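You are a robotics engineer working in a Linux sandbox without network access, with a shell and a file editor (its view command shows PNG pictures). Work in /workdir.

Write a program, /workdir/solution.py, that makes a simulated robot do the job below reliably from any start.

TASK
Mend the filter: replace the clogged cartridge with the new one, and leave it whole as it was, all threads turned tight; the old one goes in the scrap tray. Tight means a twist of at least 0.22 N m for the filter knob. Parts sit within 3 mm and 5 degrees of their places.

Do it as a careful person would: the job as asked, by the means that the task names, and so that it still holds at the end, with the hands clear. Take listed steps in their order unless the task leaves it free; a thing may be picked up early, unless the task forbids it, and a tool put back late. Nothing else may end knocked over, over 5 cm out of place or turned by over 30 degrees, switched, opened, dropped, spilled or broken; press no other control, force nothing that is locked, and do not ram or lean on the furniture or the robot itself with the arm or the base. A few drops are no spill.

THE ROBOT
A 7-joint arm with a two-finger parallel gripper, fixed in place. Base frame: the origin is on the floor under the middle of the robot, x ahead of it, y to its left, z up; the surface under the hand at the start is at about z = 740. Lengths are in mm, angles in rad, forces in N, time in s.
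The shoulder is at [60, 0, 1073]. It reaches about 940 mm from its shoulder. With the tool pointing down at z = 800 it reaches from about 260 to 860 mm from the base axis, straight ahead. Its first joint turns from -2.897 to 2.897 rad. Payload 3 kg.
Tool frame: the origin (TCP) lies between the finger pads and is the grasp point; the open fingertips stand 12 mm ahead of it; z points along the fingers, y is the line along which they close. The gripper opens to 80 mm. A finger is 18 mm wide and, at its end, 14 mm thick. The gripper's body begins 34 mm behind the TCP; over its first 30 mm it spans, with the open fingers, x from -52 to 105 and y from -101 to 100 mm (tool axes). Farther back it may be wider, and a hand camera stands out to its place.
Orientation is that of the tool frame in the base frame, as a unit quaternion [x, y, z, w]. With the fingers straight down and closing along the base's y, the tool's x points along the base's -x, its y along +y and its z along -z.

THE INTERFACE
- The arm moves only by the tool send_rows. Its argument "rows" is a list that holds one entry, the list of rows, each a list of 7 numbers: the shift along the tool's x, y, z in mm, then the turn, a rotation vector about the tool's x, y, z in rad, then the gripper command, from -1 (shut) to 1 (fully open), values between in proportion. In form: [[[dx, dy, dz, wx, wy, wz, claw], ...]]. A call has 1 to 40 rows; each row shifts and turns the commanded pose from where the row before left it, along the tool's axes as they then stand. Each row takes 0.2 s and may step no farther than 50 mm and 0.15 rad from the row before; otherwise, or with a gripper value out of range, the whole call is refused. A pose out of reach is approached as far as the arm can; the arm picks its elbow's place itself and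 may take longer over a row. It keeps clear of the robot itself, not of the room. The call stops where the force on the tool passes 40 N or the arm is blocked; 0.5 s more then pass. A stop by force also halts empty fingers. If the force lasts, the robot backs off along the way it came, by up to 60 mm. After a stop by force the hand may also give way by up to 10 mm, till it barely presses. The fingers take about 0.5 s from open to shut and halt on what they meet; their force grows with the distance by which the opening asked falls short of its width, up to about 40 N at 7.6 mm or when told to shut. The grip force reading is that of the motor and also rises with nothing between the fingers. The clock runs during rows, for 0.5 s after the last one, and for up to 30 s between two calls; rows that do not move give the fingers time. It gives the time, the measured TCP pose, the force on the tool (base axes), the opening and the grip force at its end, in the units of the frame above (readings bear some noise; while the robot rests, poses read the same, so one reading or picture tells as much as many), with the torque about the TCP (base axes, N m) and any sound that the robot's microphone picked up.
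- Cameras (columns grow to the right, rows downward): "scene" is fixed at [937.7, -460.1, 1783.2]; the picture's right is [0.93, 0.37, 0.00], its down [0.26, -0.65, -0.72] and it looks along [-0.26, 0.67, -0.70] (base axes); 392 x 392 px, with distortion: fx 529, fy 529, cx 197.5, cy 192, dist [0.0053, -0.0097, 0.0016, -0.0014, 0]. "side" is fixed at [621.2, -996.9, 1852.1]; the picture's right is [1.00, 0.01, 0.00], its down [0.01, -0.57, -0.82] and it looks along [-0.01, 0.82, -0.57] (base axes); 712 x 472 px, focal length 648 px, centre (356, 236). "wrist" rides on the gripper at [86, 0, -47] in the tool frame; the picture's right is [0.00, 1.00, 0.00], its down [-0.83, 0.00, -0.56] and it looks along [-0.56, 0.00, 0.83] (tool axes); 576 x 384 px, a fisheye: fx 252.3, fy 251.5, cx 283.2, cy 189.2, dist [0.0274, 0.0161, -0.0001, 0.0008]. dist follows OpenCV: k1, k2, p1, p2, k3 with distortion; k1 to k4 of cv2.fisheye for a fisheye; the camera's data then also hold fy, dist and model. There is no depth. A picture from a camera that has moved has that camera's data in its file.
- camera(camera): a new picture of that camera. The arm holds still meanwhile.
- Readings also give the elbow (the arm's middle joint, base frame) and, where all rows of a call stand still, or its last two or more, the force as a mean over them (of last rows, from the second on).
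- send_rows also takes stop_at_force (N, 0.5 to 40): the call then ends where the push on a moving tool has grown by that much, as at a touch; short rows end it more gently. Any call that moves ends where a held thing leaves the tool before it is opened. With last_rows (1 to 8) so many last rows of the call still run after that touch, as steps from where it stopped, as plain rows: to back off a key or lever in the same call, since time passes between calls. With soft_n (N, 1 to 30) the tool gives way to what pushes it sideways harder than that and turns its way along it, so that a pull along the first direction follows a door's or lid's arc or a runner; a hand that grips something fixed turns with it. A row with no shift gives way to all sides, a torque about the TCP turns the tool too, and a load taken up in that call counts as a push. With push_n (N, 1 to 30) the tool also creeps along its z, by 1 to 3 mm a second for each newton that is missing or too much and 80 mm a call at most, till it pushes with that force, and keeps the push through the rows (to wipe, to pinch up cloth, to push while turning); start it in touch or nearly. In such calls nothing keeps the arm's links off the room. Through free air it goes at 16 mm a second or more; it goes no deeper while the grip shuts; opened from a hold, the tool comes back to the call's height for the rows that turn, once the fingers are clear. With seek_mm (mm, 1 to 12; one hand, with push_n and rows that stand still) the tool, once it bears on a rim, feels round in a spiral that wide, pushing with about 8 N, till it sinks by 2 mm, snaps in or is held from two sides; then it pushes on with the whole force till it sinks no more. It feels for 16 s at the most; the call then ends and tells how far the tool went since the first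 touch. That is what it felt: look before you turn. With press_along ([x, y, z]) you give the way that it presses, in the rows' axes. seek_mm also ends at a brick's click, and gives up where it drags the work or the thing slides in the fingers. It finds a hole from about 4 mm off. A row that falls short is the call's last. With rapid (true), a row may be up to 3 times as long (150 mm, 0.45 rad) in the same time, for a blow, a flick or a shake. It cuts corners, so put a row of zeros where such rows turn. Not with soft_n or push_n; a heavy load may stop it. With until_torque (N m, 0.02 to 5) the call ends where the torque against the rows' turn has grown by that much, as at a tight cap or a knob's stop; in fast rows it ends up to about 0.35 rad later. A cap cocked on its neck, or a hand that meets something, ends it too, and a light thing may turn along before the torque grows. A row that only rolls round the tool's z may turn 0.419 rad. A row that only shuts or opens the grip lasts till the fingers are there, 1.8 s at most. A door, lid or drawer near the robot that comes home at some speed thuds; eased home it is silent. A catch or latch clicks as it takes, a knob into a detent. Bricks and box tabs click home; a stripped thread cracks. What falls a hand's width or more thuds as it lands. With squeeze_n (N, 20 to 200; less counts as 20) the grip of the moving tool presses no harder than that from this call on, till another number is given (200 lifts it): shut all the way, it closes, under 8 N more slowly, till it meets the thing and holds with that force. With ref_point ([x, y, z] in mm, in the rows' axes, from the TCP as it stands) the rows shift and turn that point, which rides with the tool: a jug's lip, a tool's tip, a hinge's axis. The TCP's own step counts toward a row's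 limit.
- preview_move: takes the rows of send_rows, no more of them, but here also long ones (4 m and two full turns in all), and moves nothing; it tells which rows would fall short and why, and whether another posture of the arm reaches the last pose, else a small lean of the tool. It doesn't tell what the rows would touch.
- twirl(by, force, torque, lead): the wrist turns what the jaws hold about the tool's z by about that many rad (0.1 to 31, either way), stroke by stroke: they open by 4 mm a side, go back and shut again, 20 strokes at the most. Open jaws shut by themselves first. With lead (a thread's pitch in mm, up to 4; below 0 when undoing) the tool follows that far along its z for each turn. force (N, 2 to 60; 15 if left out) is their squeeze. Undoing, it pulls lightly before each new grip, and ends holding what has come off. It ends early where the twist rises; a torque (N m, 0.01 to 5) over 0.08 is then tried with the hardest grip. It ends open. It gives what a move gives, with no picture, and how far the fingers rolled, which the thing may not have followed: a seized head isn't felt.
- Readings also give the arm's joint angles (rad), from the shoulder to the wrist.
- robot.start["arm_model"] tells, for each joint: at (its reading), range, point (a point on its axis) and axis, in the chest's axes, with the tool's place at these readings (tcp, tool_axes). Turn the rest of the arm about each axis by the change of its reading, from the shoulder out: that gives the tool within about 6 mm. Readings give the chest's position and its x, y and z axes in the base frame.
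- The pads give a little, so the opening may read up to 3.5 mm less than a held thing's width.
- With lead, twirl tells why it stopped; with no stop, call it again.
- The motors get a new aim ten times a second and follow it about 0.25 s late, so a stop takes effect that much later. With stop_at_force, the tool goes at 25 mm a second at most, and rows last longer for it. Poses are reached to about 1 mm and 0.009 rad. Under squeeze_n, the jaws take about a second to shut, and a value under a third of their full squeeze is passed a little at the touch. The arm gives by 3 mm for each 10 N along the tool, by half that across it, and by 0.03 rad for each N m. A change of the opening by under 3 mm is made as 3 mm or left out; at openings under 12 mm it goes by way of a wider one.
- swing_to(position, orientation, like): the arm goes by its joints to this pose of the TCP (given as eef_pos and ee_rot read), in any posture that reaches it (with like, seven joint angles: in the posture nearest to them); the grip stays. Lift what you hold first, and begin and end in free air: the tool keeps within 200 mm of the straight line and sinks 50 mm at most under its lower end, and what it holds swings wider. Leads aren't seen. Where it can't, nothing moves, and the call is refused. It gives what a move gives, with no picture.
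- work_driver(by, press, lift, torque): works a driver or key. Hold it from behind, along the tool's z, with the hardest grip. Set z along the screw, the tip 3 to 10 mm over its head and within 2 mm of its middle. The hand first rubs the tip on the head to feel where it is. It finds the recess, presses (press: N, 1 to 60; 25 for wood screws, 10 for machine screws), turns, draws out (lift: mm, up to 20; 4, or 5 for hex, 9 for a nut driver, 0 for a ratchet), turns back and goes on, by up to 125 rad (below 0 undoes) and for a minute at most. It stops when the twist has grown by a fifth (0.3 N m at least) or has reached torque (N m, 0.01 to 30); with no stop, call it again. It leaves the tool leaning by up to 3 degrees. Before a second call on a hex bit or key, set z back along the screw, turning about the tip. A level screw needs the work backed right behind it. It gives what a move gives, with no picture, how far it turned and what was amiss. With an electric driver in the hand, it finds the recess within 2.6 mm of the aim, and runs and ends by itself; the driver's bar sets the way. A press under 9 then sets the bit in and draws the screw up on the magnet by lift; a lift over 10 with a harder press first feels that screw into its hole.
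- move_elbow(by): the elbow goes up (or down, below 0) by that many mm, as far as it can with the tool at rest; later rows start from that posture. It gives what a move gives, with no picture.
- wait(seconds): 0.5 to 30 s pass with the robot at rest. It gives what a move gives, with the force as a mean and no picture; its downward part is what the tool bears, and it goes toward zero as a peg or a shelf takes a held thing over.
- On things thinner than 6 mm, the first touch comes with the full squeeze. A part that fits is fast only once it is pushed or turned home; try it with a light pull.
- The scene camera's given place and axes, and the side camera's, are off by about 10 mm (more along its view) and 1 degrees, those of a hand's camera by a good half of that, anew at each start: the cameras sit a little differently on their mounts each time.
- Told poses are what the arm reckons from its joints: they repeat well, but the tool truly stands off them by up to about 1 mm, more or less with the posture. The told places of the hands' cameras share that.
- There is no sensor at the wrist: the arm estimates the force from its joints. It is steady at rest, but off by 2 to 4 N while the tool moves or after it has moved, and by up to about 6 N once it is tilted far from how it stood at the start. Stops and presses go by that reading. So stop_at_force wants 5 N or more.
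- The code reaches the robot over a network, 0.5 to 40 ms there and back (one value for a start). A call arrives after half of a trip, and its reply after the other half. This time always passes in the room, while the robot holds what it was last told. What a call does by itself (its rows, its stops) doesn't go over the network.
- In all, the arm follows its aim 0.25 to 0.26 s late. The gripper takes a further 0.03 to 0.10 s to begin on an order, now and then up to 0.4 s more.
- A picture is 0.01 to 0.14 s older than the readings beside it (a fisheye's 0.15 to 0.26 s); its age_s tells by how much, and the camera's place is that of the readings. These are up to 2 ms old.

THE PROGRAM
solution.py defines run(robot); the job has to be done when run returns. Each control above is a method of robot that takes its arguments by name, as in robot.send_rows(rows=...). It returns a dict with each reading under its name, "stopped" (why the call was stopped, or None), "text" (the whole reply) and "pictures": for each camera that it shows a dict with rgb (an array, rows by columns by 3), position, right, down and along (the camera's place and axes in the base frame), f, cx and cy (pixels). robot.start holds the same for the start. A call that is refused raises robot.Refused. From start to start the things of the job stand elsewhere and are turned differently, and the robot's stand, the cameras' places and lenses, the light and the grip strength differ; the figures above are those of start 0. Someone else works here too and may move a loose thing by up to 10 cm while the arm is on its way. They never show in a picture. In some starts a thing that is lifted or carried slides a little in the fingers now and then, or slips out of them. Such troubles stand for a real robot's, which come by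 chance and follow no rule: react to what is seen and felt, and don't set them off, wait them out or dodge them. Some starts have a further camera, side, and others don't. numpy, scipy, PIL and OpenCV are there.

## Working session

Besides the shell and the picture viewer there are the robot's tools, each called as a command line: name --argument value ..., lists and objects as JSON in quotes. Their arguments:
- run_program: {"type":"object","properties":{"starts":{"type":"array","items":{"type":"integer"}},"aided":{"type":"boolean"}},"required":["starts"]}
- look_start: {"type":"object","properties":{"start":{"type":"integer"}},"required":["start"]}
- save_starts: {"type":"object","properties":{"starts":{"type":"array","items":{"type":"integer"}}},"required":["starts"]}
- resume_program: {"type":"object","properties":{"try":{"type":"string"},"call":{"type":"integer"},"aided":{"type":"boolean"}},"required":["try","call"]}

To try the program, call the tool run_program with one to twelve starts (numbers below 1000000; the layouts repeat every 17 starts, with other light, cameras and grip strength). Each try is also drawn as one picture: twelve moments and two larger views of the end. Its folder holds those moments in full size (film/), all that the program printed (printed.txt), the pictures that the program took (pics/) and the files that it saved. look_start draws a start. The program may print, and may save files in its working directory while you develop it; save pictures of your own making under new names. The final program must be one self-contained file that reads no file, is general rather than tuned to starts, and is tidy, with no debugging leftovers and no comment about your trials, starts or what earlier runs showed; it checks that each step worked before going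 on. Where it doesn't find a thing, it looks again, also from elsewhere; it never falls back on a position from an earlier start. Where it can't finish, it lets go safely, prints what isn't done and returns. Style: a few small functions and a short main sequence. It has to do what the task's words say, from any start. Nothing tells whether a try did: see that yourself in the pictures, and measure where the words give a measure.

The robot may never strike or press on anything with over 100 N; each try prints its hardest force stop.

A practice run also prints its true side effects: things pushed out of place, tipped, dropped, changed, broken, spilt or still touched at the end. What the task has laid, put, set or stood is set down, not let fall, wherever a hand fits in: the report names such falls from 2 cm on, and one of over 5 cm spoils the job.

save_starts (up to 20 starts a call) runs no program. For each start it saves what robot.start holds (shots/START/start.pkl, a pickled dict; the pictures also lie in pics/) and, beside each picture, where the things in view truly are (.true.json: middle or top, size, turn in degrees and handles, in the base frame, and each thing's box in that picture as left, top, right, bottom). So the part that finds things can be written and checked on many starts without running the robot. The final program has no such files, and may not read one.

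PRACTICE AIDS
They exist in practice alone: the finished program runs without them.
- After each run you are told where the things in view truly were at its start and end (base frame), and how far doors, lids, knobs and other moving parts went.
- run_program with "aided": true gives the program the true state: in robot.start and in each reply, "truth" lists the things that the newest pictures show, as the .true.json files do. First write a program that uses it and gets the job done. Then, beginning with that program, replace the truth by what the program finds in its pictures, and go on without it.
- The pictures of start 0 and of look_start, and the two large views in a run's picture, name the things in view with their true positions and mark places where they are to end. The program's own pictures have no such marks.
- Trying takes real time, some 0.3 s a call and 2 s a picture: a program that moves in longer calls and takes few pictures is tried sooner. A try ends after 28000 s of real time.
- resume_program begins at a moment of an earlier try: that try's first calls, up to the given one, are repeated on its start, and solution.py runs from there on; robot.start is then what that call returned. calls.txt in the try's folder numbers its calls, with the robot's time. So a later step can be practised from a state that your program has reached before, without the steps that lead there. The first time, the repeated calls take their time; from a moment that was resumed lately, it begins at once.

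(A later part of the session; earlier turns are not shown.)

```bash
cd /workdir/dev && wc -l p*.py && cat p1_head.py p2_vision.py
```

```text
  244 p1_head.py
  300 p2_vision.py
  268 p3_arm.py
  454 p4_job.py
 1266 total
"""Replace the clogged cartridge of the water filter.

The knob is unscrewed and parked, the housing is parked, the old cartridge goes in the scrap
tray, the new one goes on the rod, and housing and knob go back on. Every part is found afresh
with the wrist camera, which is first calibrated on the filter's lid. Lengths are in mm.
"""
from dataclasses import dataclass, field
from itertools import product

import cv2
import numpy as np
from scipy import ndimage
from scipy.optimize import least_squares
from scipy.spatial.transform import Rotation

UP = np.array([0.0, 0.0, 1.0])
SHOULDER = np.array([60.0, 0.0, 1073.0])
TABLE = 740.0
SEAT = TABLE + 24          # floor of the filter base, under housing and cartridge
RING_TOP = TABLE + 33      # blue ring around that floor
LID_TOP = TABLE + 132      # top of the seated housing
ROD_TOP = TABLE + 146
TRAY_FLOOR = TABLE + 4
TRAY_RIM = TABLE + 25
TRAVEL = TABLE + 268       # hand height at which a held part clears everything on the table
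PITCH = 1.0                # of the knob's thread
THREAD = 6.0               # how far the knob screws down
KNOB_TOP = LID_TOP + 22    # when it is screwed down
TIGHT = 0.38               # N m, a safe margin over the 0.22 asked for
SQUEEZE = 30               # N, for carrying
TOUCH = 7                  # N
PLAY = 22                  # by which the fingers open wider than a part
CLEAR = 15                 # by which a carried part passes over things
CLUTTER = 100              # height allowed for unknown things on the table
ATTEMPTS = 10
TURNS = np.radians(np.arange(-100, 196, 10))    # of the hand, that the wrist's range allows
TILTS = np.radians(np.arange(-50, 51, 5))
STILL = (0, 0, 0, 0, 0, 0)
EDGE_BIAS = 0.45           # px by which blur moves the outline of a dark part inward


class Trouble(Exception):
    """A step went wrong in a way that another attempt may mend."""


# ---------------------------------------------------------------- geometry

def heading(angle):
    return np.array([np.cos(angle), np.sin(angle), 0.0])


def azimuth(point):
    return np.arctan2(point[1] - SHOULDER[1], point[0] - SHOULDER[0])


def at(point, z):
    return np.array([point[0], point[1], z], float)


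def apart(a, b):
    return np.hypot(a[..., 0] - b[..., 0], a[..., 1] - b[..., 1])


def arc(radius, z, first=-165, last=165, count=12):
    angle = np.radians(np.linspace(first, last, count))
    return np.stack([radius * np.cos(angle), radius * np.sin(angle), np.full(count, z)], -1)


def band(radius, *heights):
    return np.concatenate([arc(radius, z, -70, 70, 7) for z in heights])


def flanks(radius, *heights):
    return np.concatenate([arc(radius, z, -90, 90, 2) for z in heights])


def grid(centre, half, step):
    steps = np.arange(-half, half + step / 2, step)
    x, y = np.meshgrid(steps, steps, indexing="ij")
    return centre + np.stack([x, y, 0 * x], -1)


def area(centre, half):
    return grid(centre, half, 2.0 if half < 350 else 4.0).reshape(-1, 3)


def ramp(value, low, high):
    return np.clip((value - low) / (high - low), 0, 1)


def lean_of(yaw, tilt):
    """The rotation vector that swings downward fingertips by tilt toward the heading yaw."""
    return tilt * np.cross(heading(yaw), UP)


def tool_axes(yaw, lean):
    """Fingers down and closing across the heading yaw, then turned by the rotation vector lean."""
    return (Rotation.from_rotvec(lean) * Rotation.from_euler("ZY", [yaw, np.pi])).as_matrix()


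def lean_toward(direction):
    """The level rotation vector that turns UP into direction."""
    pivot = np.cross(UP, direction)
    return pivot / (np.linalg.norm(pivot) + 1e-9) * np.arctan2(np.linalg.norm(pivot), direction[2])


def lean_axes(pose):
    """Axes of a part whose pose is (x, y, z of its top's middle, lean about x, lean about y)."""
    return Rotation.from_rotvec([pose[3], pose[4], 0.0]).as_matrix()


# ---------------------------------------------------------------- the parts

@dataclass
class Shape:
    """A round part as cameras see it, measured from the middle of its top."""
    profile: list              # (radius, z) of the coloured rim whose outline is fitted
    marks: list                # (colour, present, points), with x toward the camera
    colour: str = "blue"
    cover: tuple = None        # (radius, low, high) of a cylinder that hides some of the rim
    ripple: float = 0.0        # how far the rim strays from a circle
    least: float = 0.55        # share of the outline that has to be seen


LID_PROFILE = [(27, 0), (29, -2), (29, -8)]
CAP_PROFILE = [(21.7, 0), (22, -0.3), (22, -7.7)]
CAP_MARKS = [("blue", True, np.r_[arc(14.5, 0), arc(19.5, 0)]),
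             ("blue", False, arc(27, -2, 60, 300)),
             ("dark", True, arc(4, 0) + [3, 0, 0])]
KNOBBED_MARKS = [("blue", True, arc(25.5, -0.5, -100, 100)),
                 ("blue", False, np.r_[arc(35, -3, 60, 120, 6), arc(35, -3, 240, 300, 6),
                                       arc(33, -12, -50, 50, 6)]),
                 ("blue", False, arc(12, 0, 80, 280))]
RING_PROFILE = [(36, 0), (36, -7.5)]

KNOBBED_LID = Shape(LID_PROFILE, KNOBBED_MARKS, cover=(21, 0, 24))
WHOLE_FILTER = Shape(LID_PROFILE, KNOBBED_MARKS + [
    ("dark", True, arc(12, 17)),
    ("blue", True, arc(34, RING_TOP - LID_TOP - 2, -50, 50)),
    ("blue", False, arc(49, SEAT - LID_TOP, -80, 80))])
LID = Shape(LID_PROFILE, [("blue", True, np.r_[arc(16, 0), arc(26, 0)]),
                          ("blue", False, np.r_[arc(34, -2, 60, 300), arc(33, -12, -50, 50, 6)])])
OLD_CAP = Shape(CAP_PROFILE, CAP_MARKS + [("brown", True, arc(21, -35, -45, 45))])
NEW_CAP = Shape(CAP_PROFILE, CAP_MARKS + [("brown", False, arc(21, -35, -45, 45)),
                                          ("blue", False, arc(21, -35, -45, 45))])
BARE_RING = Shape(RING_PROFILE, [("blue", True, arc(33.5, 0, -110, 110)),
                                 ("blue", False, arc(43, -8, -110, 110)),
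                                 ("blue", False, arc(18, -9, -35, 35))])
FILLED_RING = Shape(RING_PROFILE, [("blue", True, arc(33.5, 0, -80, 80)),
                                   ("blue", False, arc(43, -8, -90, 90)),
                                   ("blue", False, arc(22, 14, -45, 45))], cover=(24, 0, 92))
KNOB_PROFILE = [(17.6, -3), (17.6, -14.5)]
KNOB = Shape(KNOB_PROFILE,
             [("black", True, np.r_[arc(8, 0), arc(14, -3)]),
              ("blue", False, arc(12, 0)),
              ("black", False, np.r_[arc(25, -3, 60, 300), arc(26, -16, -60, 60, 6)])],
             colour="black", ripple=1.8, least=0.7)
DROPPED_KNOB = Shape(KNOB_PROFILE, [("black", True, np.r_[arc(4, 0), arc(9, 0)]),
                                    ("bluish", False, arc(26, 0)),
                                    ("black", False, arc(26, 0)), ("black", False, arc(30, 0))],
                     colour="black")
LYING_MARKS = [("bluish", True, band(22, -3.5)), ("bluish", True, band(22, -94.5)),
               ("blue", False, band(21, -10, -88)), ("bluish", False, flanks(26, -4, -94)),
               ("teal", False, flanks(27, -30, -68))]
LYING_OLD = Shape(CAP_PROFILE, LYING_MARKS + [("brown", True, band(21, -30, -68))])
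LYING_NEW = Shape(CAP_PROFILE, LYING_MARKS + [("brown", False, band(21, -30, -68)),
                                              ("bluish", False, band(21, -30, -68))])
LYING_HOUSING = Shape(LID_PROFILE, [
    ("bluish", True, band(29, -3)), ("bluish", False, flanks(33, -2, -6)),
    ("teal", True, flanks(22, -45, -70, -95)), ("teal", False, flanks(32, -45, -70, -95)),
    ("blue", False, band(28, -35))])
LYING_KNOB = Shape(KNOB_PROFILE, [
    ("black", True, flanks(14, -5, -9, -12)), ("black", True, flanks(7, -3, -10, -19)),
    ("black", False, flanks(15, -18, -20)), ("black", False, flanks(22, -6, -12)),
    ("black", False, flanks(4, 4)), ("black", False, flanks(4, -26))], colour="black")
SPOUT = np.array([(47, 78), (58, 94), (72, 100), (86, 94), (96, 80), (99, 68)], float)  # radius, z


@dataclass(eq=False)
class Part:
    """A part to be handled, with its top and its axis (zero if in doubt) as last seen."""
    name: str
    shape: Shape
    lying: Shape
    width: float
    height: float
    depth: float               # of the grasp point under its top
    home: float                # height of its top when it is set on the filter
    top: np.ndarray = None
    up: np.ndarray = field(default_factory=UP.copy)

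    @property
    def upright(self):
        return self.up[2] > 0.9

    @property
    def middle(self):
        return self.top - self.up * self.height / 2

    def doubt(self):
        """Stop counting on the part being upright."""
        self.up = 0 * UP if self.upright else self.up


@dataclass
class Pose:
    """A pose of the hand; see tool_axes and lean_of."""
    pos: np.ndarray
    yaw: float
    tilt: float = 0.0

    @property
    def lean(self):
        return lean_of(self.yaw, self.tilt)

    @property
    def axes(self):
        return tool_axes(self.yaw, self.lean)

    def at(self, z):
        return Pose(at(self.pos, z), self.yaw, self.tilt)


@dataclass
class Hold:
    """A part in the hand."""
    part: Part
    offset: np.ndarray         # of its top, in tool axes
    tilt: float                # of the hand, at which the part is upright
    turn: float = 0.0          # from there to the tilt at which the part is to be set down

    def points(self):
        """Points on the part, in tool axes."""
        radius, height = self.part.width / 2, self.part.height
        points = np.concatenate([arc(r, z) for r in (radius, radius / 2)
                                 for z in (0, -height / 2, -height)])
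        return self.offset + points @ Pose(UP, 0.0, self.tilt).axes

    def resting(self, floor, yaw):
        """The pose of the hand in which the part rests on the point floor."""
        pose = Pose(floor, yaw, self.tilt + self.turn)
        points = self.points() @ pose.axes.T
        pose.pos = floor - at(points.mean(0), points[:, 2].min())
        return pose
# ---------------------------------------------------------------- seeing

class View:
    """One picture with its camera's geometry and its colour maps."""

    def __init__(self, picture, mount=np.zeros(6)):
        self.focal = np.array([picture["f"], picture.get("fy", picture["f"])])
        self.centre = np.array([picture["cx"], picture["cy"]])
        self.dist = np.array(picture.get("dist", np.zeros(5)), float)
        self.fisheye = picture.get("model") == "fisheye"
        axes = np.array([picture["right"], picture["down"], picture["along"]], float).T
        self.told = np.array(picture["position"], float), Rotation.from_matrix(axes).as_matrix()
        self.remount(mount)
        raw = np.asarray(picture["rgb"], np.float32)
        self.rgb = cv2.GaussianBlur(raw, (0, 0), 0.7)
        red, green, blue = np.moveaxis(self.rgb, -1, 0)
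        value = self.rgb.max(-1)
        rows, columns = value.shape
        centre = np.s_[: rows * 2 // 3, columns // 5: -columns // 5]
        bright = np.percentile(value[centre], 60)
        cool, cold = (green - red) / (green + red + 8), (blue - red) / (blue + red + 20)
        colder, shade = cold - np.median(cold[centre]), value / bright
        self.contrast = {"blue": raw[..., 2] - raw[..., 0],
                         "black": -60 * np.log(np.clip(raw.mean(-1) / bright, 0.12, 0.55))}
        self.colour = {"blue": ramp(cold, 0.04, 0.17),
                       "bluish": ramp(colder, 0.12, 0.22),
                       "dark": ramp(shade, 0.62, 0.42),
                       "black": np.maximum(ramp(shade, 0.42, 0.3),
                                           ramp(colder, 0.025, 0.06) * ramp(shade, 0.95, 0.75)),
                       "brown": ramp(-cool, 0.11, 0.2),
                       "teal": ramp(cool - np.median(cool[centre]), 0.02, 0.045),
                       "red": ramp((red - green) / (red + green + 20), 0.27, 0.35)
                       * ramp(blue / (green + 1), 0.45, 0.6)}
        self.finger_row = self.centre[1] + 0.27 * self.focal[1] if self.fisheye else rows

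    def remount(self, mount):
        """Correct the told camera pose by a shift and a turn in the camera's own axes."""
        self.pos = self.told[0] + self.told[1] @ mount[:3]
        self.axes = self.told[1] @ Rotation.from_rotvec(mount[3:]).as_matrix()

    def project(self, points):
        x, y, z = np.moveaxis((points - self.pos) @ self.axes, -1, 0)
        k = self.dist
        if self.fisheye:
            radius = np.hypot(x, y) + 1e-9
            angle = np.arctan2(radius, z)
            q = angle ** 2
            gain = angle * (1 + q * (k[0] + q * (k[1] + q * (k[2] + q * k[3])))) / radius
            u, v = x * gain, y * gain
        else:
            x, y = np.clip(np.array([x, y]) / np.maximum(z, 1e-3), -1.5, 1.5)
            q = x * x + y * y
            gain = 1 + q * (k[0] + q * (k[1] + q * k[4]))
            u = x * gain + 2 * k[2] * x * y + k[3] * (q + 2 * x * x)
            v = y * gain + 2 * k[3] * x * y + k[2] * (q + 2 * y * y)
        return np.stack([u, v], -1) * self.focal + self.centre

    def read(self, image, points, outside=0.0):
        return sample(image, self.project(points), outside)


def sample(image, pixels, outside):
    return ndimage.map_coordinates(image, [pixels[..., 1], pixels[..., 0]], order=1, cval=outside)


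def mark_scores(view, shape, tops, up=UP):
    """How well the picture's colours agree with the shape at each of these places."""
    across = np.cross(up, view.pos - tops)
    across /= np.linalg.norm(across, axis=1, keepdims=True) + 1e-9
    frames = np.stack([np.cross(across, up), across, 0 * across + up], 1)
    scores = np.ones(len(tops))
    for colour, present, points in shape.marks:
        live = scores > 0.1
        share = view.read(view.colour[colour], tops[live, None] + points @ frames[live]).mean(1)
        scores[live] *= share if present else 1 - share
    return scores


def likely(view, shape, tops):
    """Those places near which the picture has the shape's colour at all."""
    size = int(2 * shape.profile[-1][0] * view.focal[0] / max(view.pos[2] - tops[0, 2], 40)) + 3
    nearby = cv2.dilate(view.colour[shape.colour], np.ones((size, size), np.uint8))
    if shape.colour == "black":    # so are the finger pads
        nearby[int(view.finger_row - size / 4):] = 0
    return tops[view.read(nearby, tops) > 0.6]


def spot(view, shape, tops, least=0.25):
    """The best few of these places for the top of the upright shape, as (score, place)."""
    tops = likely(view, shape, tops)
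    scores = mark_scores(view, shape, tops)
    found = []
    while len(found) < 4 and len(scores) and scores.max() > least:
        best = tops[scores.argmax()]
        found.append((scores.max(), best))
        scores[apart(tops, best) < 25] = 0
    return found


def spot_lying(view, shape, tops):
    """The score, the top and the axis that best fit the shape lying on its side."""
    tops, angles = likely(view, shape, tops), np.radians(np.arange(0, 360, 10))
    if not len(tops):
        return 0.0, None, None
    scores = np.array([mark_scores(view, shape, tops, heading(angle)) for angle in angles])
    turn, place = np.unravel_index(scores.argmax(), scores.shape)
    tops = grid(tops[place], 5, 1.0).reshape(-1, 3)
    angles = angles[turn] + np.radians(np.arange(-20, 21, 1))
    scores = np.array([mark_scores(view, shape, tops, heading(angle)) for angle in angles])
    weights = (scores / scores.max()) ** 12
    weights /= weights.sum()
    return scores.max(), weights.sum(0) @ tops, heading(weights.sum(1) @ angles)


def spot_dropped_knob(view, places):
    """The top and the axis of the knob, whichever way it lies, or None. The axis is zero where
    the dome is up, since a knob that leans on its hub then looks much like an upright one."""
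    found = spot(view, DROPPED_KNOB, places + 16 * UP, least=0.5)
    if not found:
        return None
    cells = grid(found[0][1], 26, 1.0).reshape(-1, 3)
    middle = np.average(cells, 0, view.read(view.colour["black"], cells) > 0.7)
    score, top, up = spot_lying(view, LYING_KNOB, area(middle + UP, 16))
    if score > 0.3:
        return top, up
    shade, spots = view.rgb.mean(-1) + 4, grid(at(middle, TABLE + 22), 6, 0.5).reshape(-1, 1, 3)
    hubs = np.percentile(view.read(shade, spots + arc(7.5, 0), 1.0), 20, axis=1)
    holes = view.read(shade, spots + arc(1.5, 0), 1.0).mean(1) / hubs
    if holes.min() < 0.7:
        return at(spots[holes.argmin(), 0], TABLE), -UP
    return at(middle, TABLE + 22), 0 * UP


def outline(profile, eye, count=72):
    """The points of a turned profile that form its outline as seen from eye."""
    angle = np.arange(count) * 2 * np.pi / count
    corners = np.array([(0, profile[0][1]), *profile, (0, profile[-1][1])], float)
    radius, z = corners[:-1, :1], corners[:-1, 1:]
    out, rise = np.diff(corners, axis=0).T[:, :, None]
    across = eye[0] * np.cos(angle) + eye[1] * np.sin(angle)
    facing = out * (eye[2] - z) - rise * (across - radius) > 0
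    corner, turn = np.nonzero(facing[:-1] != facing[1:])
    radius, z = corners[corner + 1].T
    return np.stack([radius * np.cos(angle[turn]), radius * np.sin(angle[turn]), z], -1)


def behind(points, eye, radius, low, high):
    """Which points a cylinder on the z axis hides from eye."""
    heights = np.linspace(low, high, 12)[:, None]
    along = np.clip((heights - points[:, 2]) / (eye[2] - points[:, 2]), 0, 1)
    passes = points + along[..., None] * (eye - points)
    return ((apart(passes, UP) < radius) & (along > 0)).any(0)


def trace(view, shape, pose, reach):
    """Edges within reach px of the shape's outline: its points, the edges, their normals, and
    the number of points that were tried."""
    axes = lean_axes(pose)
    eye = (view.pos - pose[:3]) @ axes
    points = outline(shape.profile, eye)
    if shape.cover:
        points = points[~behind(points, eye, *shape.cover)]
    pixels = view.project(points @ axes.T + pose[:3])
    along = view.project((points + np.cross(UP, points) / 200) @ axes.T + pose[:3]) - pixels
    along /= np.linalg.norm(along, axis=1, keepdims=True) + 1e-9
    middle = view.project(pose[:3] + axes[:, 2] * np.mean(shape.profile, 0)[1])
    normals = along[:, ::-1] * [1, -1]
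    normals *= np.sign(((pixels - middle) * normals).sum(1, keepdims=True))
    offsets = np.arange(-reach - 3, reach + 3.1, 0.25)
    lines = pixels[:, None] + offsets[:, None] * normals[:, None]
    values = np.mean([sample(view.contrast[shape.colour], lines + side * along[:, None], np.nan)
                      for side in (-1.5, 0, 1.5)], 0)
    drop = -4 * ndimage.gaussian_filter1d(np.nan_to_num(values), 4, order=1)[:, 12:-12]
    peak = drop.argmax(1).clip(1, drop.shape[1] - 2)
    before, best, after = (drop[np.arange(len(peak)), peak + k] for k in (-1, 0, 1))
    good = np.isfinite(values).all(1) & (best > 3.5) & (best >= np.maximum(before, after))
    shift = offsets[12 + peak] + (before - after) / np.minimum(before - 2 * best + after, -1e-6) / 8
    edges = pixels + (shift + EDGE_BIAS)[:, None] * normals
    return points[good], edges[good], normals[good], len(points)


def misfit(view, pose, traced):
    points, edges, normals, _ = traced
    return ((view.project(points @ lean_axes(pose).T + pose[:3]) - edges) * normals).sum(1)


def fit(view, shape, pose, slack):
    """Refine a pose on the picture's edges; slack is how far each of its numbers may be off.
    Gives the pose and the share of the outline that then lies on an edge."""
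    pose, slack = np.r_[pose, 0, 0][:5], np.array(slack, float)
    ripple = shape.ripple * view.focal[0] / np.linalg.norm(view.pos - pose[:3])
    moves = np.zeros(5)
    for reach in (7, 4, 2.5):
        traced = trace(view, shape, pose + moves * slack, reach + ripple)
        moves = least_squares(
            lambda m: np.r_[misfit(view, pose + m * slack, traced), 0.5 * m], moves,
            loss="soft_l1" if reach > 5 else "cauchy", f_scale=reach / 5 + 2 * ripple).x
    pose = pose + moves * slack
    return pose, (np.abs(misfit(view, pose, traced)) < 1 + ripple).sum() / max(traced[3], 12)


def measure(view, shape, tops):
    """The exact middle of the upright shape's top among these level places, or None."""
    for _, rough in spot(view, shape, tops, least=0.55):
        pose, share = fit(view, shape, rough, (5, 5, 0 if shape.ripple else 1, 0, 0))
        if share >= shape.least and abs(pose[2] - rough[2]) < 0.06 * (view.pos[2] - rough[2]):
            return fit(view, shape, at(pose, rough[2]), (5, 5, 0, 0, 0))[0][:3]
    return None


def calibrate(views, lids):
    """The wrist camera's true mount and the lid's place, from its rough places in the views."""
    pixels = [view.project(lid) for view, lid in zip(views, lids)]

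    def solve(errors, start, scale):
        def total(x):
            for view in views:
                view.remount(x[:6])
            return np.concatenate([*errors(np.r_[x[6:], LID_TOP, 0, 0]), x[:3] / 15, x[3:6] / 0.03])
        x = least_squares(total, start, loss="soft_l1", f_scale=scale, x_scale="jac").x
        total(x)
        return x

    x = solve(lambda pose: [view.project(pose[:3]) - pixel for view, pixel in zip(views, pixels)],
              np.r_[np.zeros(6), np.median(lids, 0)[:2]], 1.0)
    for reach in (7, 4, 3, 2.5):
        traces = [trace(view, KNOBBED_LID, np.r_[x[6:], LID_TOP, 0, 0], reach) for view in views]
        x = solve(lambda pose: [misfit(v, pose, t) for v, t in zip(views, traces)], x, reach / 10)
    pose = np.r_[x[6:], LID_TOP, 0, 0]
    near = sum((np.abs(misfit(v, pose, t)) < 1.3).sum() for v, t in zip(views, traces))
    return x[:6], pose[:3], near / sum(t[3] for t in traces)


def spout_heading(views, axis):
    """The direction from the filter's axis in which all views show the edges of the spout."""
    headings = np.array([heading(angle) for angle in np.radians(np.arange(0, 360, 2))])
    points = at(axis, TABLE) + headings[:, None] * SPOUT[:, :1] + UP * SPOUT[:, 1:]
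    edges = 0
    for view in views:
        slope = ndimage.gaussian_gradient_magnitude(np.log(view.rgb.sum(-1) + 10), 1.0)
        edges += np.log(view.read(cv2.GaussianBlur(slope, (0, 0), 1.0), points, 0.01) + 0.005)
    return headings[edges.mean(1).argmax()]


def spot_tray(view, centre, half):
    """Points all round the rim of the red tray in the square around centre, or None."""
    cells = grid(at(centre, TRAY_RIM - 3), half, 3.0)
    red = (view.read(view.colour["red"], cells) > 0.5).astype(np.uint8)
    red = cv2.morphologyEx(red, cv2.MORPH_OPEN, np.ones((2, 2), np.uint8))
    rim, least = None, np.inf
    for contour in cv2.findContours(red, cv2.RETR_EXTERNAL, cv2.CHAIN_APPROX_SIMPLE)[0]:
        box = cv2.minAreaRect(contour)
        off = np.abs(3.0 * np.sort(box[1]) - [112, 142]).max()
        if off < min(least, 28) and cv2.contourArea(contour) > 0.5 * np.prod(box[1]):
            corners = cells[0, 0] + np.c_[3.0 * cv2.boxPoints(box)[:, ::-1], np.full(4, 3.0)]
            rim = np.linspace(corners, np.roll(corners, 1, 0), 10, endpoint=False).reshape(-1, 3)
            least = off
    return rim


class TableMap:
    """The table around the filter: how far each cell is from clutter, and the line where the
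    boards behind it begin. What the known cylinders (place, radius, top) hide is no clutter."""
    STEP = 4.0

    def __init__(self, view, axis, known=()):
        self.cells = grid(at(axis, TABLE), 440, self.STEP)
        rgb = np.stack([view.read(view.rgb[..., k], self.cells) for k in range(3)], -1)
        rgb = cv2.GaussianBlur(rgb, (0, 0), 0.8)
        total = rgb.sum(-1) + 1
        tint = rgb / total[..., None]
        around = (np.abs(apart(self.cells, axis) - 130) < 50) & (total > 60)
        usual = np.median(tint[around], 0)
        rough = ndimage.gaussian_gradient_magnitude(np.log(total), 0.8) / self.STEP
        bare = (np.abs(tint - usual).sum(-1) < 0.035) & (rough < 0.016) & (total > 60)
        bare = ndimage.binary_opening(ndimage.binary_closing(bare), iterations=2)
        labels, _ = ndimage.label(bare)
        sizes = np.bincount(labels[around], minlength=2)
        sizes[0] = 0
        bare = np.isin(labels, np.nonzero(sizes > 0.1 * sizes.max())[0])
        offsets = self.cells[bare] - at(axis, TABLE)
        normals = [heading(a) for a in azimuth(axis) + np.radians(np.arange(-80, 81))]
        depths = np.arange(60, 340, self.STEP)
        counts = np.array([np.histogram(offsets @ normal, depths)[0] for normal in normals], float)
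        drops = -ndimage.gaussian_filter1d(counts, 1.5, axis=1, order=1, mode="nearest")
        turn, depth = np.unravel_index(drops.argmax(), drops.shape)
        self.behind = normals[turn]
        self.wall = axis @ self.behind + depths[depth]
        for place, radius, top in known:
            foot = at(place, 0)
            hidden = behind(self.cells.reshape(-1, 3) - foot, view.pos - foot, radius, TABLE, top)
            bare |= hidden.reshape(bare.shape)
        self.room = ndimage.distance_transform_edt(bare & (self.before(self.cells) > 0)) * self.STEP

    def before(self, points):
        """How far points are in front of the boards' foot."""
        return self.wall - points @ self.behind

    def room_at(self, points):
        return sample(self.room, (points - self.cells[0, 0])[..., 1::-1] / self.STEP, 0.0)
```

```bash
cd /workdir/dev && cat p3_arm.py
```

```text
# ---------------------------------------------------------------- moving

class Arm:
    """Moves the hand, keeps its latest readings, and notices when a held part is lost."""

    def __init__(self, robot):
        self.robot = robot
        self.claw = 1.0
        self.hold = None
        self.mount = np.zeros(6)
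        self.read(robot.start)

    def read(self, reply):
        self.pos = np.array(reply["eef_pos"], float)
        self.axes = Rotation.from_quat(reply["ee_rot"]).as_matrix()
        self.gap, self.stopped = reply["finger_gap"], reply["stopped"] or ""
        self.push, self.twist = reply["wrist_force"][2], reply["wrist_torque"][2]
        self.lean = lean_toward(-self.axes[:, 2])
        left = Rotation.from_rotvec(-self.lean).apply(self.axes[:, 1])
        yaw = np.arctan2(-left[0], left[1])
        wound = azimuth(self.pos) - reply["joint angles"][6]
        self.yaw = yaw + 2 * np.pi * np.round((wound - yaw) / (2 * np.pi))
        self.tilt = self.lean @ lean_of(yaw, 1)
        if self.hold and (self.gap < self.hold.part.width - 9 or "left the tool" in self.stopped):
            part = self.hold.part
            part.top, part.up = at(self.held_top(), TABLE + part.height), self.held_up()
            part.doubt()
            self.hold = None
            raise Trouble(f"the {part.name} slipped out of the fingers")

    def pose(self):
        return Pose(self.pos, self.yaw, self.tilt)

    def held_top(self):
        return self.pos + self.axes @ self.hold.offset

    def held_up(self):
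        fallen = self.tilt - self.hold.tilt
        return UP if abs(fallen) < 0.3 else np.cos(fallen) * UP - np.sin(fallen) * heading(self.yaw)

    def send(self, rows, **options):
        for first in range(0, len(rows), 40):
            batch = [[*map(float, row), self.claw] for row in rows[first:first + 40]]
            self.read(self.robot.send_rows(rows=[batch], **options))
            if self.stopped:
                break

    def rows_through(self, poses, step):
        """Rows that lead straight from each pose to the next."""
        pos, yaw, lean, axes, rows = self.pos, self.yaw, self.lean, self.axes, []
        for pose in poses:
            shift, spin, swing = pose.pos - pos, pose.yaw - yaw, pose.lean - lean
            turn = np.hypot(spin, np.linalg.norm(swing))
            count = int(np.ceil(max(np.linalg.norm(shift) / step, turn / 0.1, 1)))
            for share in np.arange(1, count + 1) / count:
                after = tool_axes(yaw + share * spin, lean + share * swing)
                rows.append([*(shift @ axes / count),
                             *Rotation.from_matrix(axes.T @ after).as_rotvec()])
                axes = after
            pos, yaw, lean = pose.pos, pose.yaw, pose.lean
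        return rows

    def turn_to(self, pose):
        return np.hypot(pose.yaw - self.yaw, np.linalg.norm(pose.lean - self.lean))

    def move(self, pose, via=(), within=3.0):
        """Go to a pose through free air."""
        for _ in range(3):
            self.send(self.rows_through([*via, pose], 12 if self.hold else 30) + [STILL] * 3)
            error, via = np.linalg.norm(pose.pos - self.pos) + 60 * self.turn_to(pose), ()
            if error < within or self.stopped:
                break
        if error > 8:
            raise Trouble(f"the arm fell short of a pose ({self.stopped or 'out of reach'})")

    def rise(self, z=TRAVEL):
        if self.pos[2] < z - 3:
            self.move(self.pose().at(z), within=6)

    def travel(self, pose):
        """Go to a pose by way of the height that clears everything, and feel the way down."""
        if apart(self.pos, pose.pos) > 6 or self.turn_to(pose) > 0.1:
            self.rise()
            if pose.pos[2] < TRAVEL:
                self.move(pose.at(TRAVEL), within=6)
        if pose.pos[2] < self.pos[2] - 10 and self.lower(pose, pose.pos[2], step=5):
            raise Trouble("the hand met something on its way down")
        self.move(pose)

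    def lower(self, pose, lowest, expected=None, step=3):
        """Go down under pose to the height lowest or to a touch, and tell whether it touched.
        A touch that comes higher than expected only counts once it repeats."""
        before = np.inf
        for _ in range(5):
            self.send(self.rows_through([pose.at(lowest)], step), stop_at_force=TOUCH)
            if not self.stopped:
                return False
            if before - self.pos[2] < 1 or expected and self.pos[2] < expected + 2:
                break
            before = self.pos[2]
        return True

    def feel_in(self):
        """Feel round for the rod under a held part that bears on it; tells whether it went on."""
        self.send([STILL] * 4, push_n=8, seek_mm=5, press_along=(-UP @ self.axes).tolist())
        return "it sank" in self.stopped

    def open(self, gap):
        self.hold, self.claw = None, min(gap / 40 - 1, 1.0)
        self.send([STILL] * 2)

    def shut(self, squeeze):
        self.claw = -1.0
        self.send([STILL] * 2, squeeze_n=squeeze)

    def twirl(self, **options):
        reply = self.robot.twirl(force=30, **options)
        self.read(reply)
        return reply["fingers rolled"]

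    def look(self, camera="wrist"):
        picture = self.robot.camera(camera=camera)["pictures"][camera]
        return View(picture, self.mount if camera == "wrist" else np.zeros(6))


BODY = np.concatenate([
    [(x, y, z) for x in (-32, -11, 11, 32) for y in np.linspace(-101, 101, 11) for z in (-34, -64)],
    [(x, y, z) for x, z in ((-53, -45), (-53, -70), (50, -45), (70, -45), (97, -50), (110, -69))
     for y in (-24, 0, 24)],
    arc(70, -130), arc(100, -207)])


def hand_points(gap):
    """Points on the fingers, the gripper's body, its camera and the wrist, in tool axes."""
    return np.r_[[(x, side * (gap / 2 + out), z) for x in (-9, 9) for side in (-1, 1)
                  for out, z in ((0, 12), (14, 12), (22, -8), (34, -26))], BODY]


def above_table(pose):
    """Whether the hand in this pose keeps off the table."""
    return pose.pos[2] > TABLE + 15 and (pose.pos[2] + BODY @ pose.axes[2]).min() > TABLE + 3


def grips(part, tilts):
    """The ways to grasp a part, as (cost, pose, hold). A fallen part is to be turned toward
    upright as far as the table lets the hand go, or else just to be laid in the open."""
    yaws = azimuth(part.top) + TURNS
    if abs(part.up[2]) < 0.9:
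        along = np.arctan2(part.up[1], part.up[0]) + np.pi * np.arange(-3, 4)
        yaws = along[(along >= yaws[0]) & (along <= yaws[-1])]
    depths = [part.depth] + ([] if part.upright else [part.height / 2, part.height - 4])
    for depth, yaw, tilt in product(depths, yaws, tilts):
        pose = Pose(part.top - depth * part.up, yaw, tilt)
        fallen = np.arctan2(-part.up @ heading(yaw), part.up[2])
        hold = Hold(part, depth * part.up @ pose.axes, tilt - fallen)
        if not above_table(pose) or hold.points()[:, 2].min() < -32:
            continue
        for most in np.radians([90, 80, 0]):
            hold.turn = fallen - np.clip(fallen, -most, most)
            if part.upright or above_table(hold.resting(at(part.top, TABLE), yaw)):
                break
        yield strain(tilt) + strain(hold.tilt + hold.turn) + 4 * abs(hold.turn), pose, hold


def strain(tilt):
    """The cost of tilting the hand; its camera's side is the more bulky."""
    return (abs(tilt) + tilt ** 2 / 2) * (1.2 if tilt > 0 else 0.8)


def reach_margin(pos, axes):
    """How far the wrist is inside the arm's reach."""
    wrist = pos - 207 * axes[:, 2] - SHOULDER
    along = wrist @ axes[:, 2]
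    across = np.linalg.norm(wrist - along * axes[:, 2])
    return min(710 - np.hypot(across - 88, along), np.hypot(*wrist[:2]) - 240)


class Bench:
    """What is known of the work place."""

    def __init__(self, arm):
        self.arm = arm
        self.knob = Part("knob", KNOB, LYING_KNOB, 37, 22, 6, KNOB_TOP)
        self.housing = Part("housing", LID, LYING_HOUSING, 58, 108, 8, LID_TOP)
        self.old = Part("clogged cartridge", OLD_CAP, LYING_OLD, 44, 98, 6, SEAT + 98)
        self.new = Part("new cartridge", NEW_CAP, LYING_NEW, 44, 98, 6, SEAT + 98)
        self.stack = [self.old, self.housing, self.knob]
        self.axis = self.spout = self.table = self.tray = None
        self.wound = 0.0           # rad by which the knob has been screwed back on
        self.random, self.variety = np.random.default_rng(0), 0.0

    def loose_parts(self):
        return [part for part in (self.knob, self.housing, self.old, self.new)
                if part.top is not None and part not in self.stack]

    def obstacles(self, handled):
        """Upright cylinders (x, y, top, radius) around all known things but the handled part."""
        posts = [(*at(self.axis, RING_TOP), 62), (*at(self.axis, ROD_TOP), 4)]
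        posts += [(*at(self.axis + r * self.spout, TABLE + z + 7), 9) for r, z in SPOUT]
        posts += [(*point, 3) for point in self.tray]
        for part in self.stack + self.loose_parts():
            top = at(self.axis, part.home) if part in self.stack else part.top
            ends = np.linspace(top, top - part.height * part.up, 3)
            ends[:, 2] += 0 if part.upright else part.width / 2
            posts += [(*end, part.width / 2) for end in ends if part is not handled]
        return np.array(posts)

    def choose(self, part, options):
        """Of the options (cost, pose, ...) the one that leaves the hand most at ease.
        Only where nothing else fits may it overhang clutter, or a board that leans away."""
        posts, hand = self.obstacles(part), hand_points(part.width + PLAY)
        best, least = None, np.inf
        for cost, pose, *rest in options:
            axes, others = pose.axes, posts[apart(posts, pose.pos) > 15]
            points = pose.pos + hand @ axes.T
            gaps = np.maximum(apart(points[:, None], others) - others[:, 3],
                              points[:, 2:] - others[:, 2])
            before, above = self.table.before(points), points[:, 2] - TABLE
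            room = min(gaps.min(), (before + 0.5 * above).min(),
                       *(reach_margin(at(pose.pos, z), axes) + 10 for z in (pose.pos[2], TRAVEL)))
            cluttered = (self.table.room_at(points) < 8) & (above < CLUTTER)
            cost += (max(18 - room, 0) / 8 + np.clip(10 - before.min(), 0, 30) / 10
                     + cluttered.sum() / 8 + abs(pose.yaw - azimuth(pose.pos)) / 8
                     + self.random.random() * self.variety)
            if room > 5 and cost < least:
                best, least = (pose, *rest), cost
        if best is None:
            raise Trouble(f"there is no room for the hand with the {part.name}")
        return best

    def low_way(self, goal):
        """Poses that take the held part over goal, no higher than it takes to clear everything,
        so that it would not fall far."""
        arm, start = self.arm, self.arm.pose()
        posts = self.obstacles(arm.hold.part)
        load = np.r_[arm.hold.points(), hand_points(arm.gap)]
        count = int(max(apart(start.pos, goal.pos) / 14, arm.turn_to(goal) / 0.09)) + 2
        ends = [np.r_[at(pose.pos, 0), pose.yaw, pose.tilt] for pose in (start, goal)]
        way, heights = [Pose(x[:3], *x[3:]) for x in np.linspace(*ends, count)], []
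        for pose in way:
            points = pose.pos + load @ pose.axes.T
            over = apart(points[:, None], posts) < posts[:, 3] + CLEAR
            ground = np.max([np.where(over, posts[:, 2], TABLE).max(1),
                             TABLE + CLUTTER * (self.table.room_at(points) < CLEAR),
                             TABLE + 2 * (CLEAR - self.table.before(points))], 0)
            heights.append(min((ground + CLEAR - points[:, 2]).max(), TRAVEL))
        heights[-1] = max(heights[-1], goal.pos[2] + CLEAR)
        return [pose.at(z) for pose, z in zip(way, ndimage.maximum_filter1d(heights, 3))]

    def viewpoint(self, point, z):
        """An upright pose at height z from which the wrist camera sees point."""
        pos = at(point, z)
        pos -= heading(azimuth(pos)) * (apart(pos, SHOULDER) - np.clip(apart(pos, SHOULDER), 330, 775))
        if self.table:
            pos -= self.table.behind * max(130 - self.table.before(pos), 0)
        return Pose(pos, azimuth(point))

    def free_spot(self, part):
        """A near place on the bare table, with room for the hand all round, to stand a part on."""
        cells, posts = self.table.cells, self.obstacles(part)
        room = np.min([self.table.room, self.table.before(cells) - 60,
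                       apart(cells, self.tray.mean(0)) - 70,
                       (apart(cells[:, :, None], posts) - posts[:, 3]).min(-1)], 0)
        room[np.abs(apart(cells, SHOULDER) - 540) > 200] = 0
        worth = np.minimum(room, 110) - (apart(cells, self.axis) + apart(cells, self.arm.pos)) / 20
        worth += 15 * self.variety * self.random.random(worth.shape)
        return cells.reshape(-1, 3)[worth.argmax()]
```

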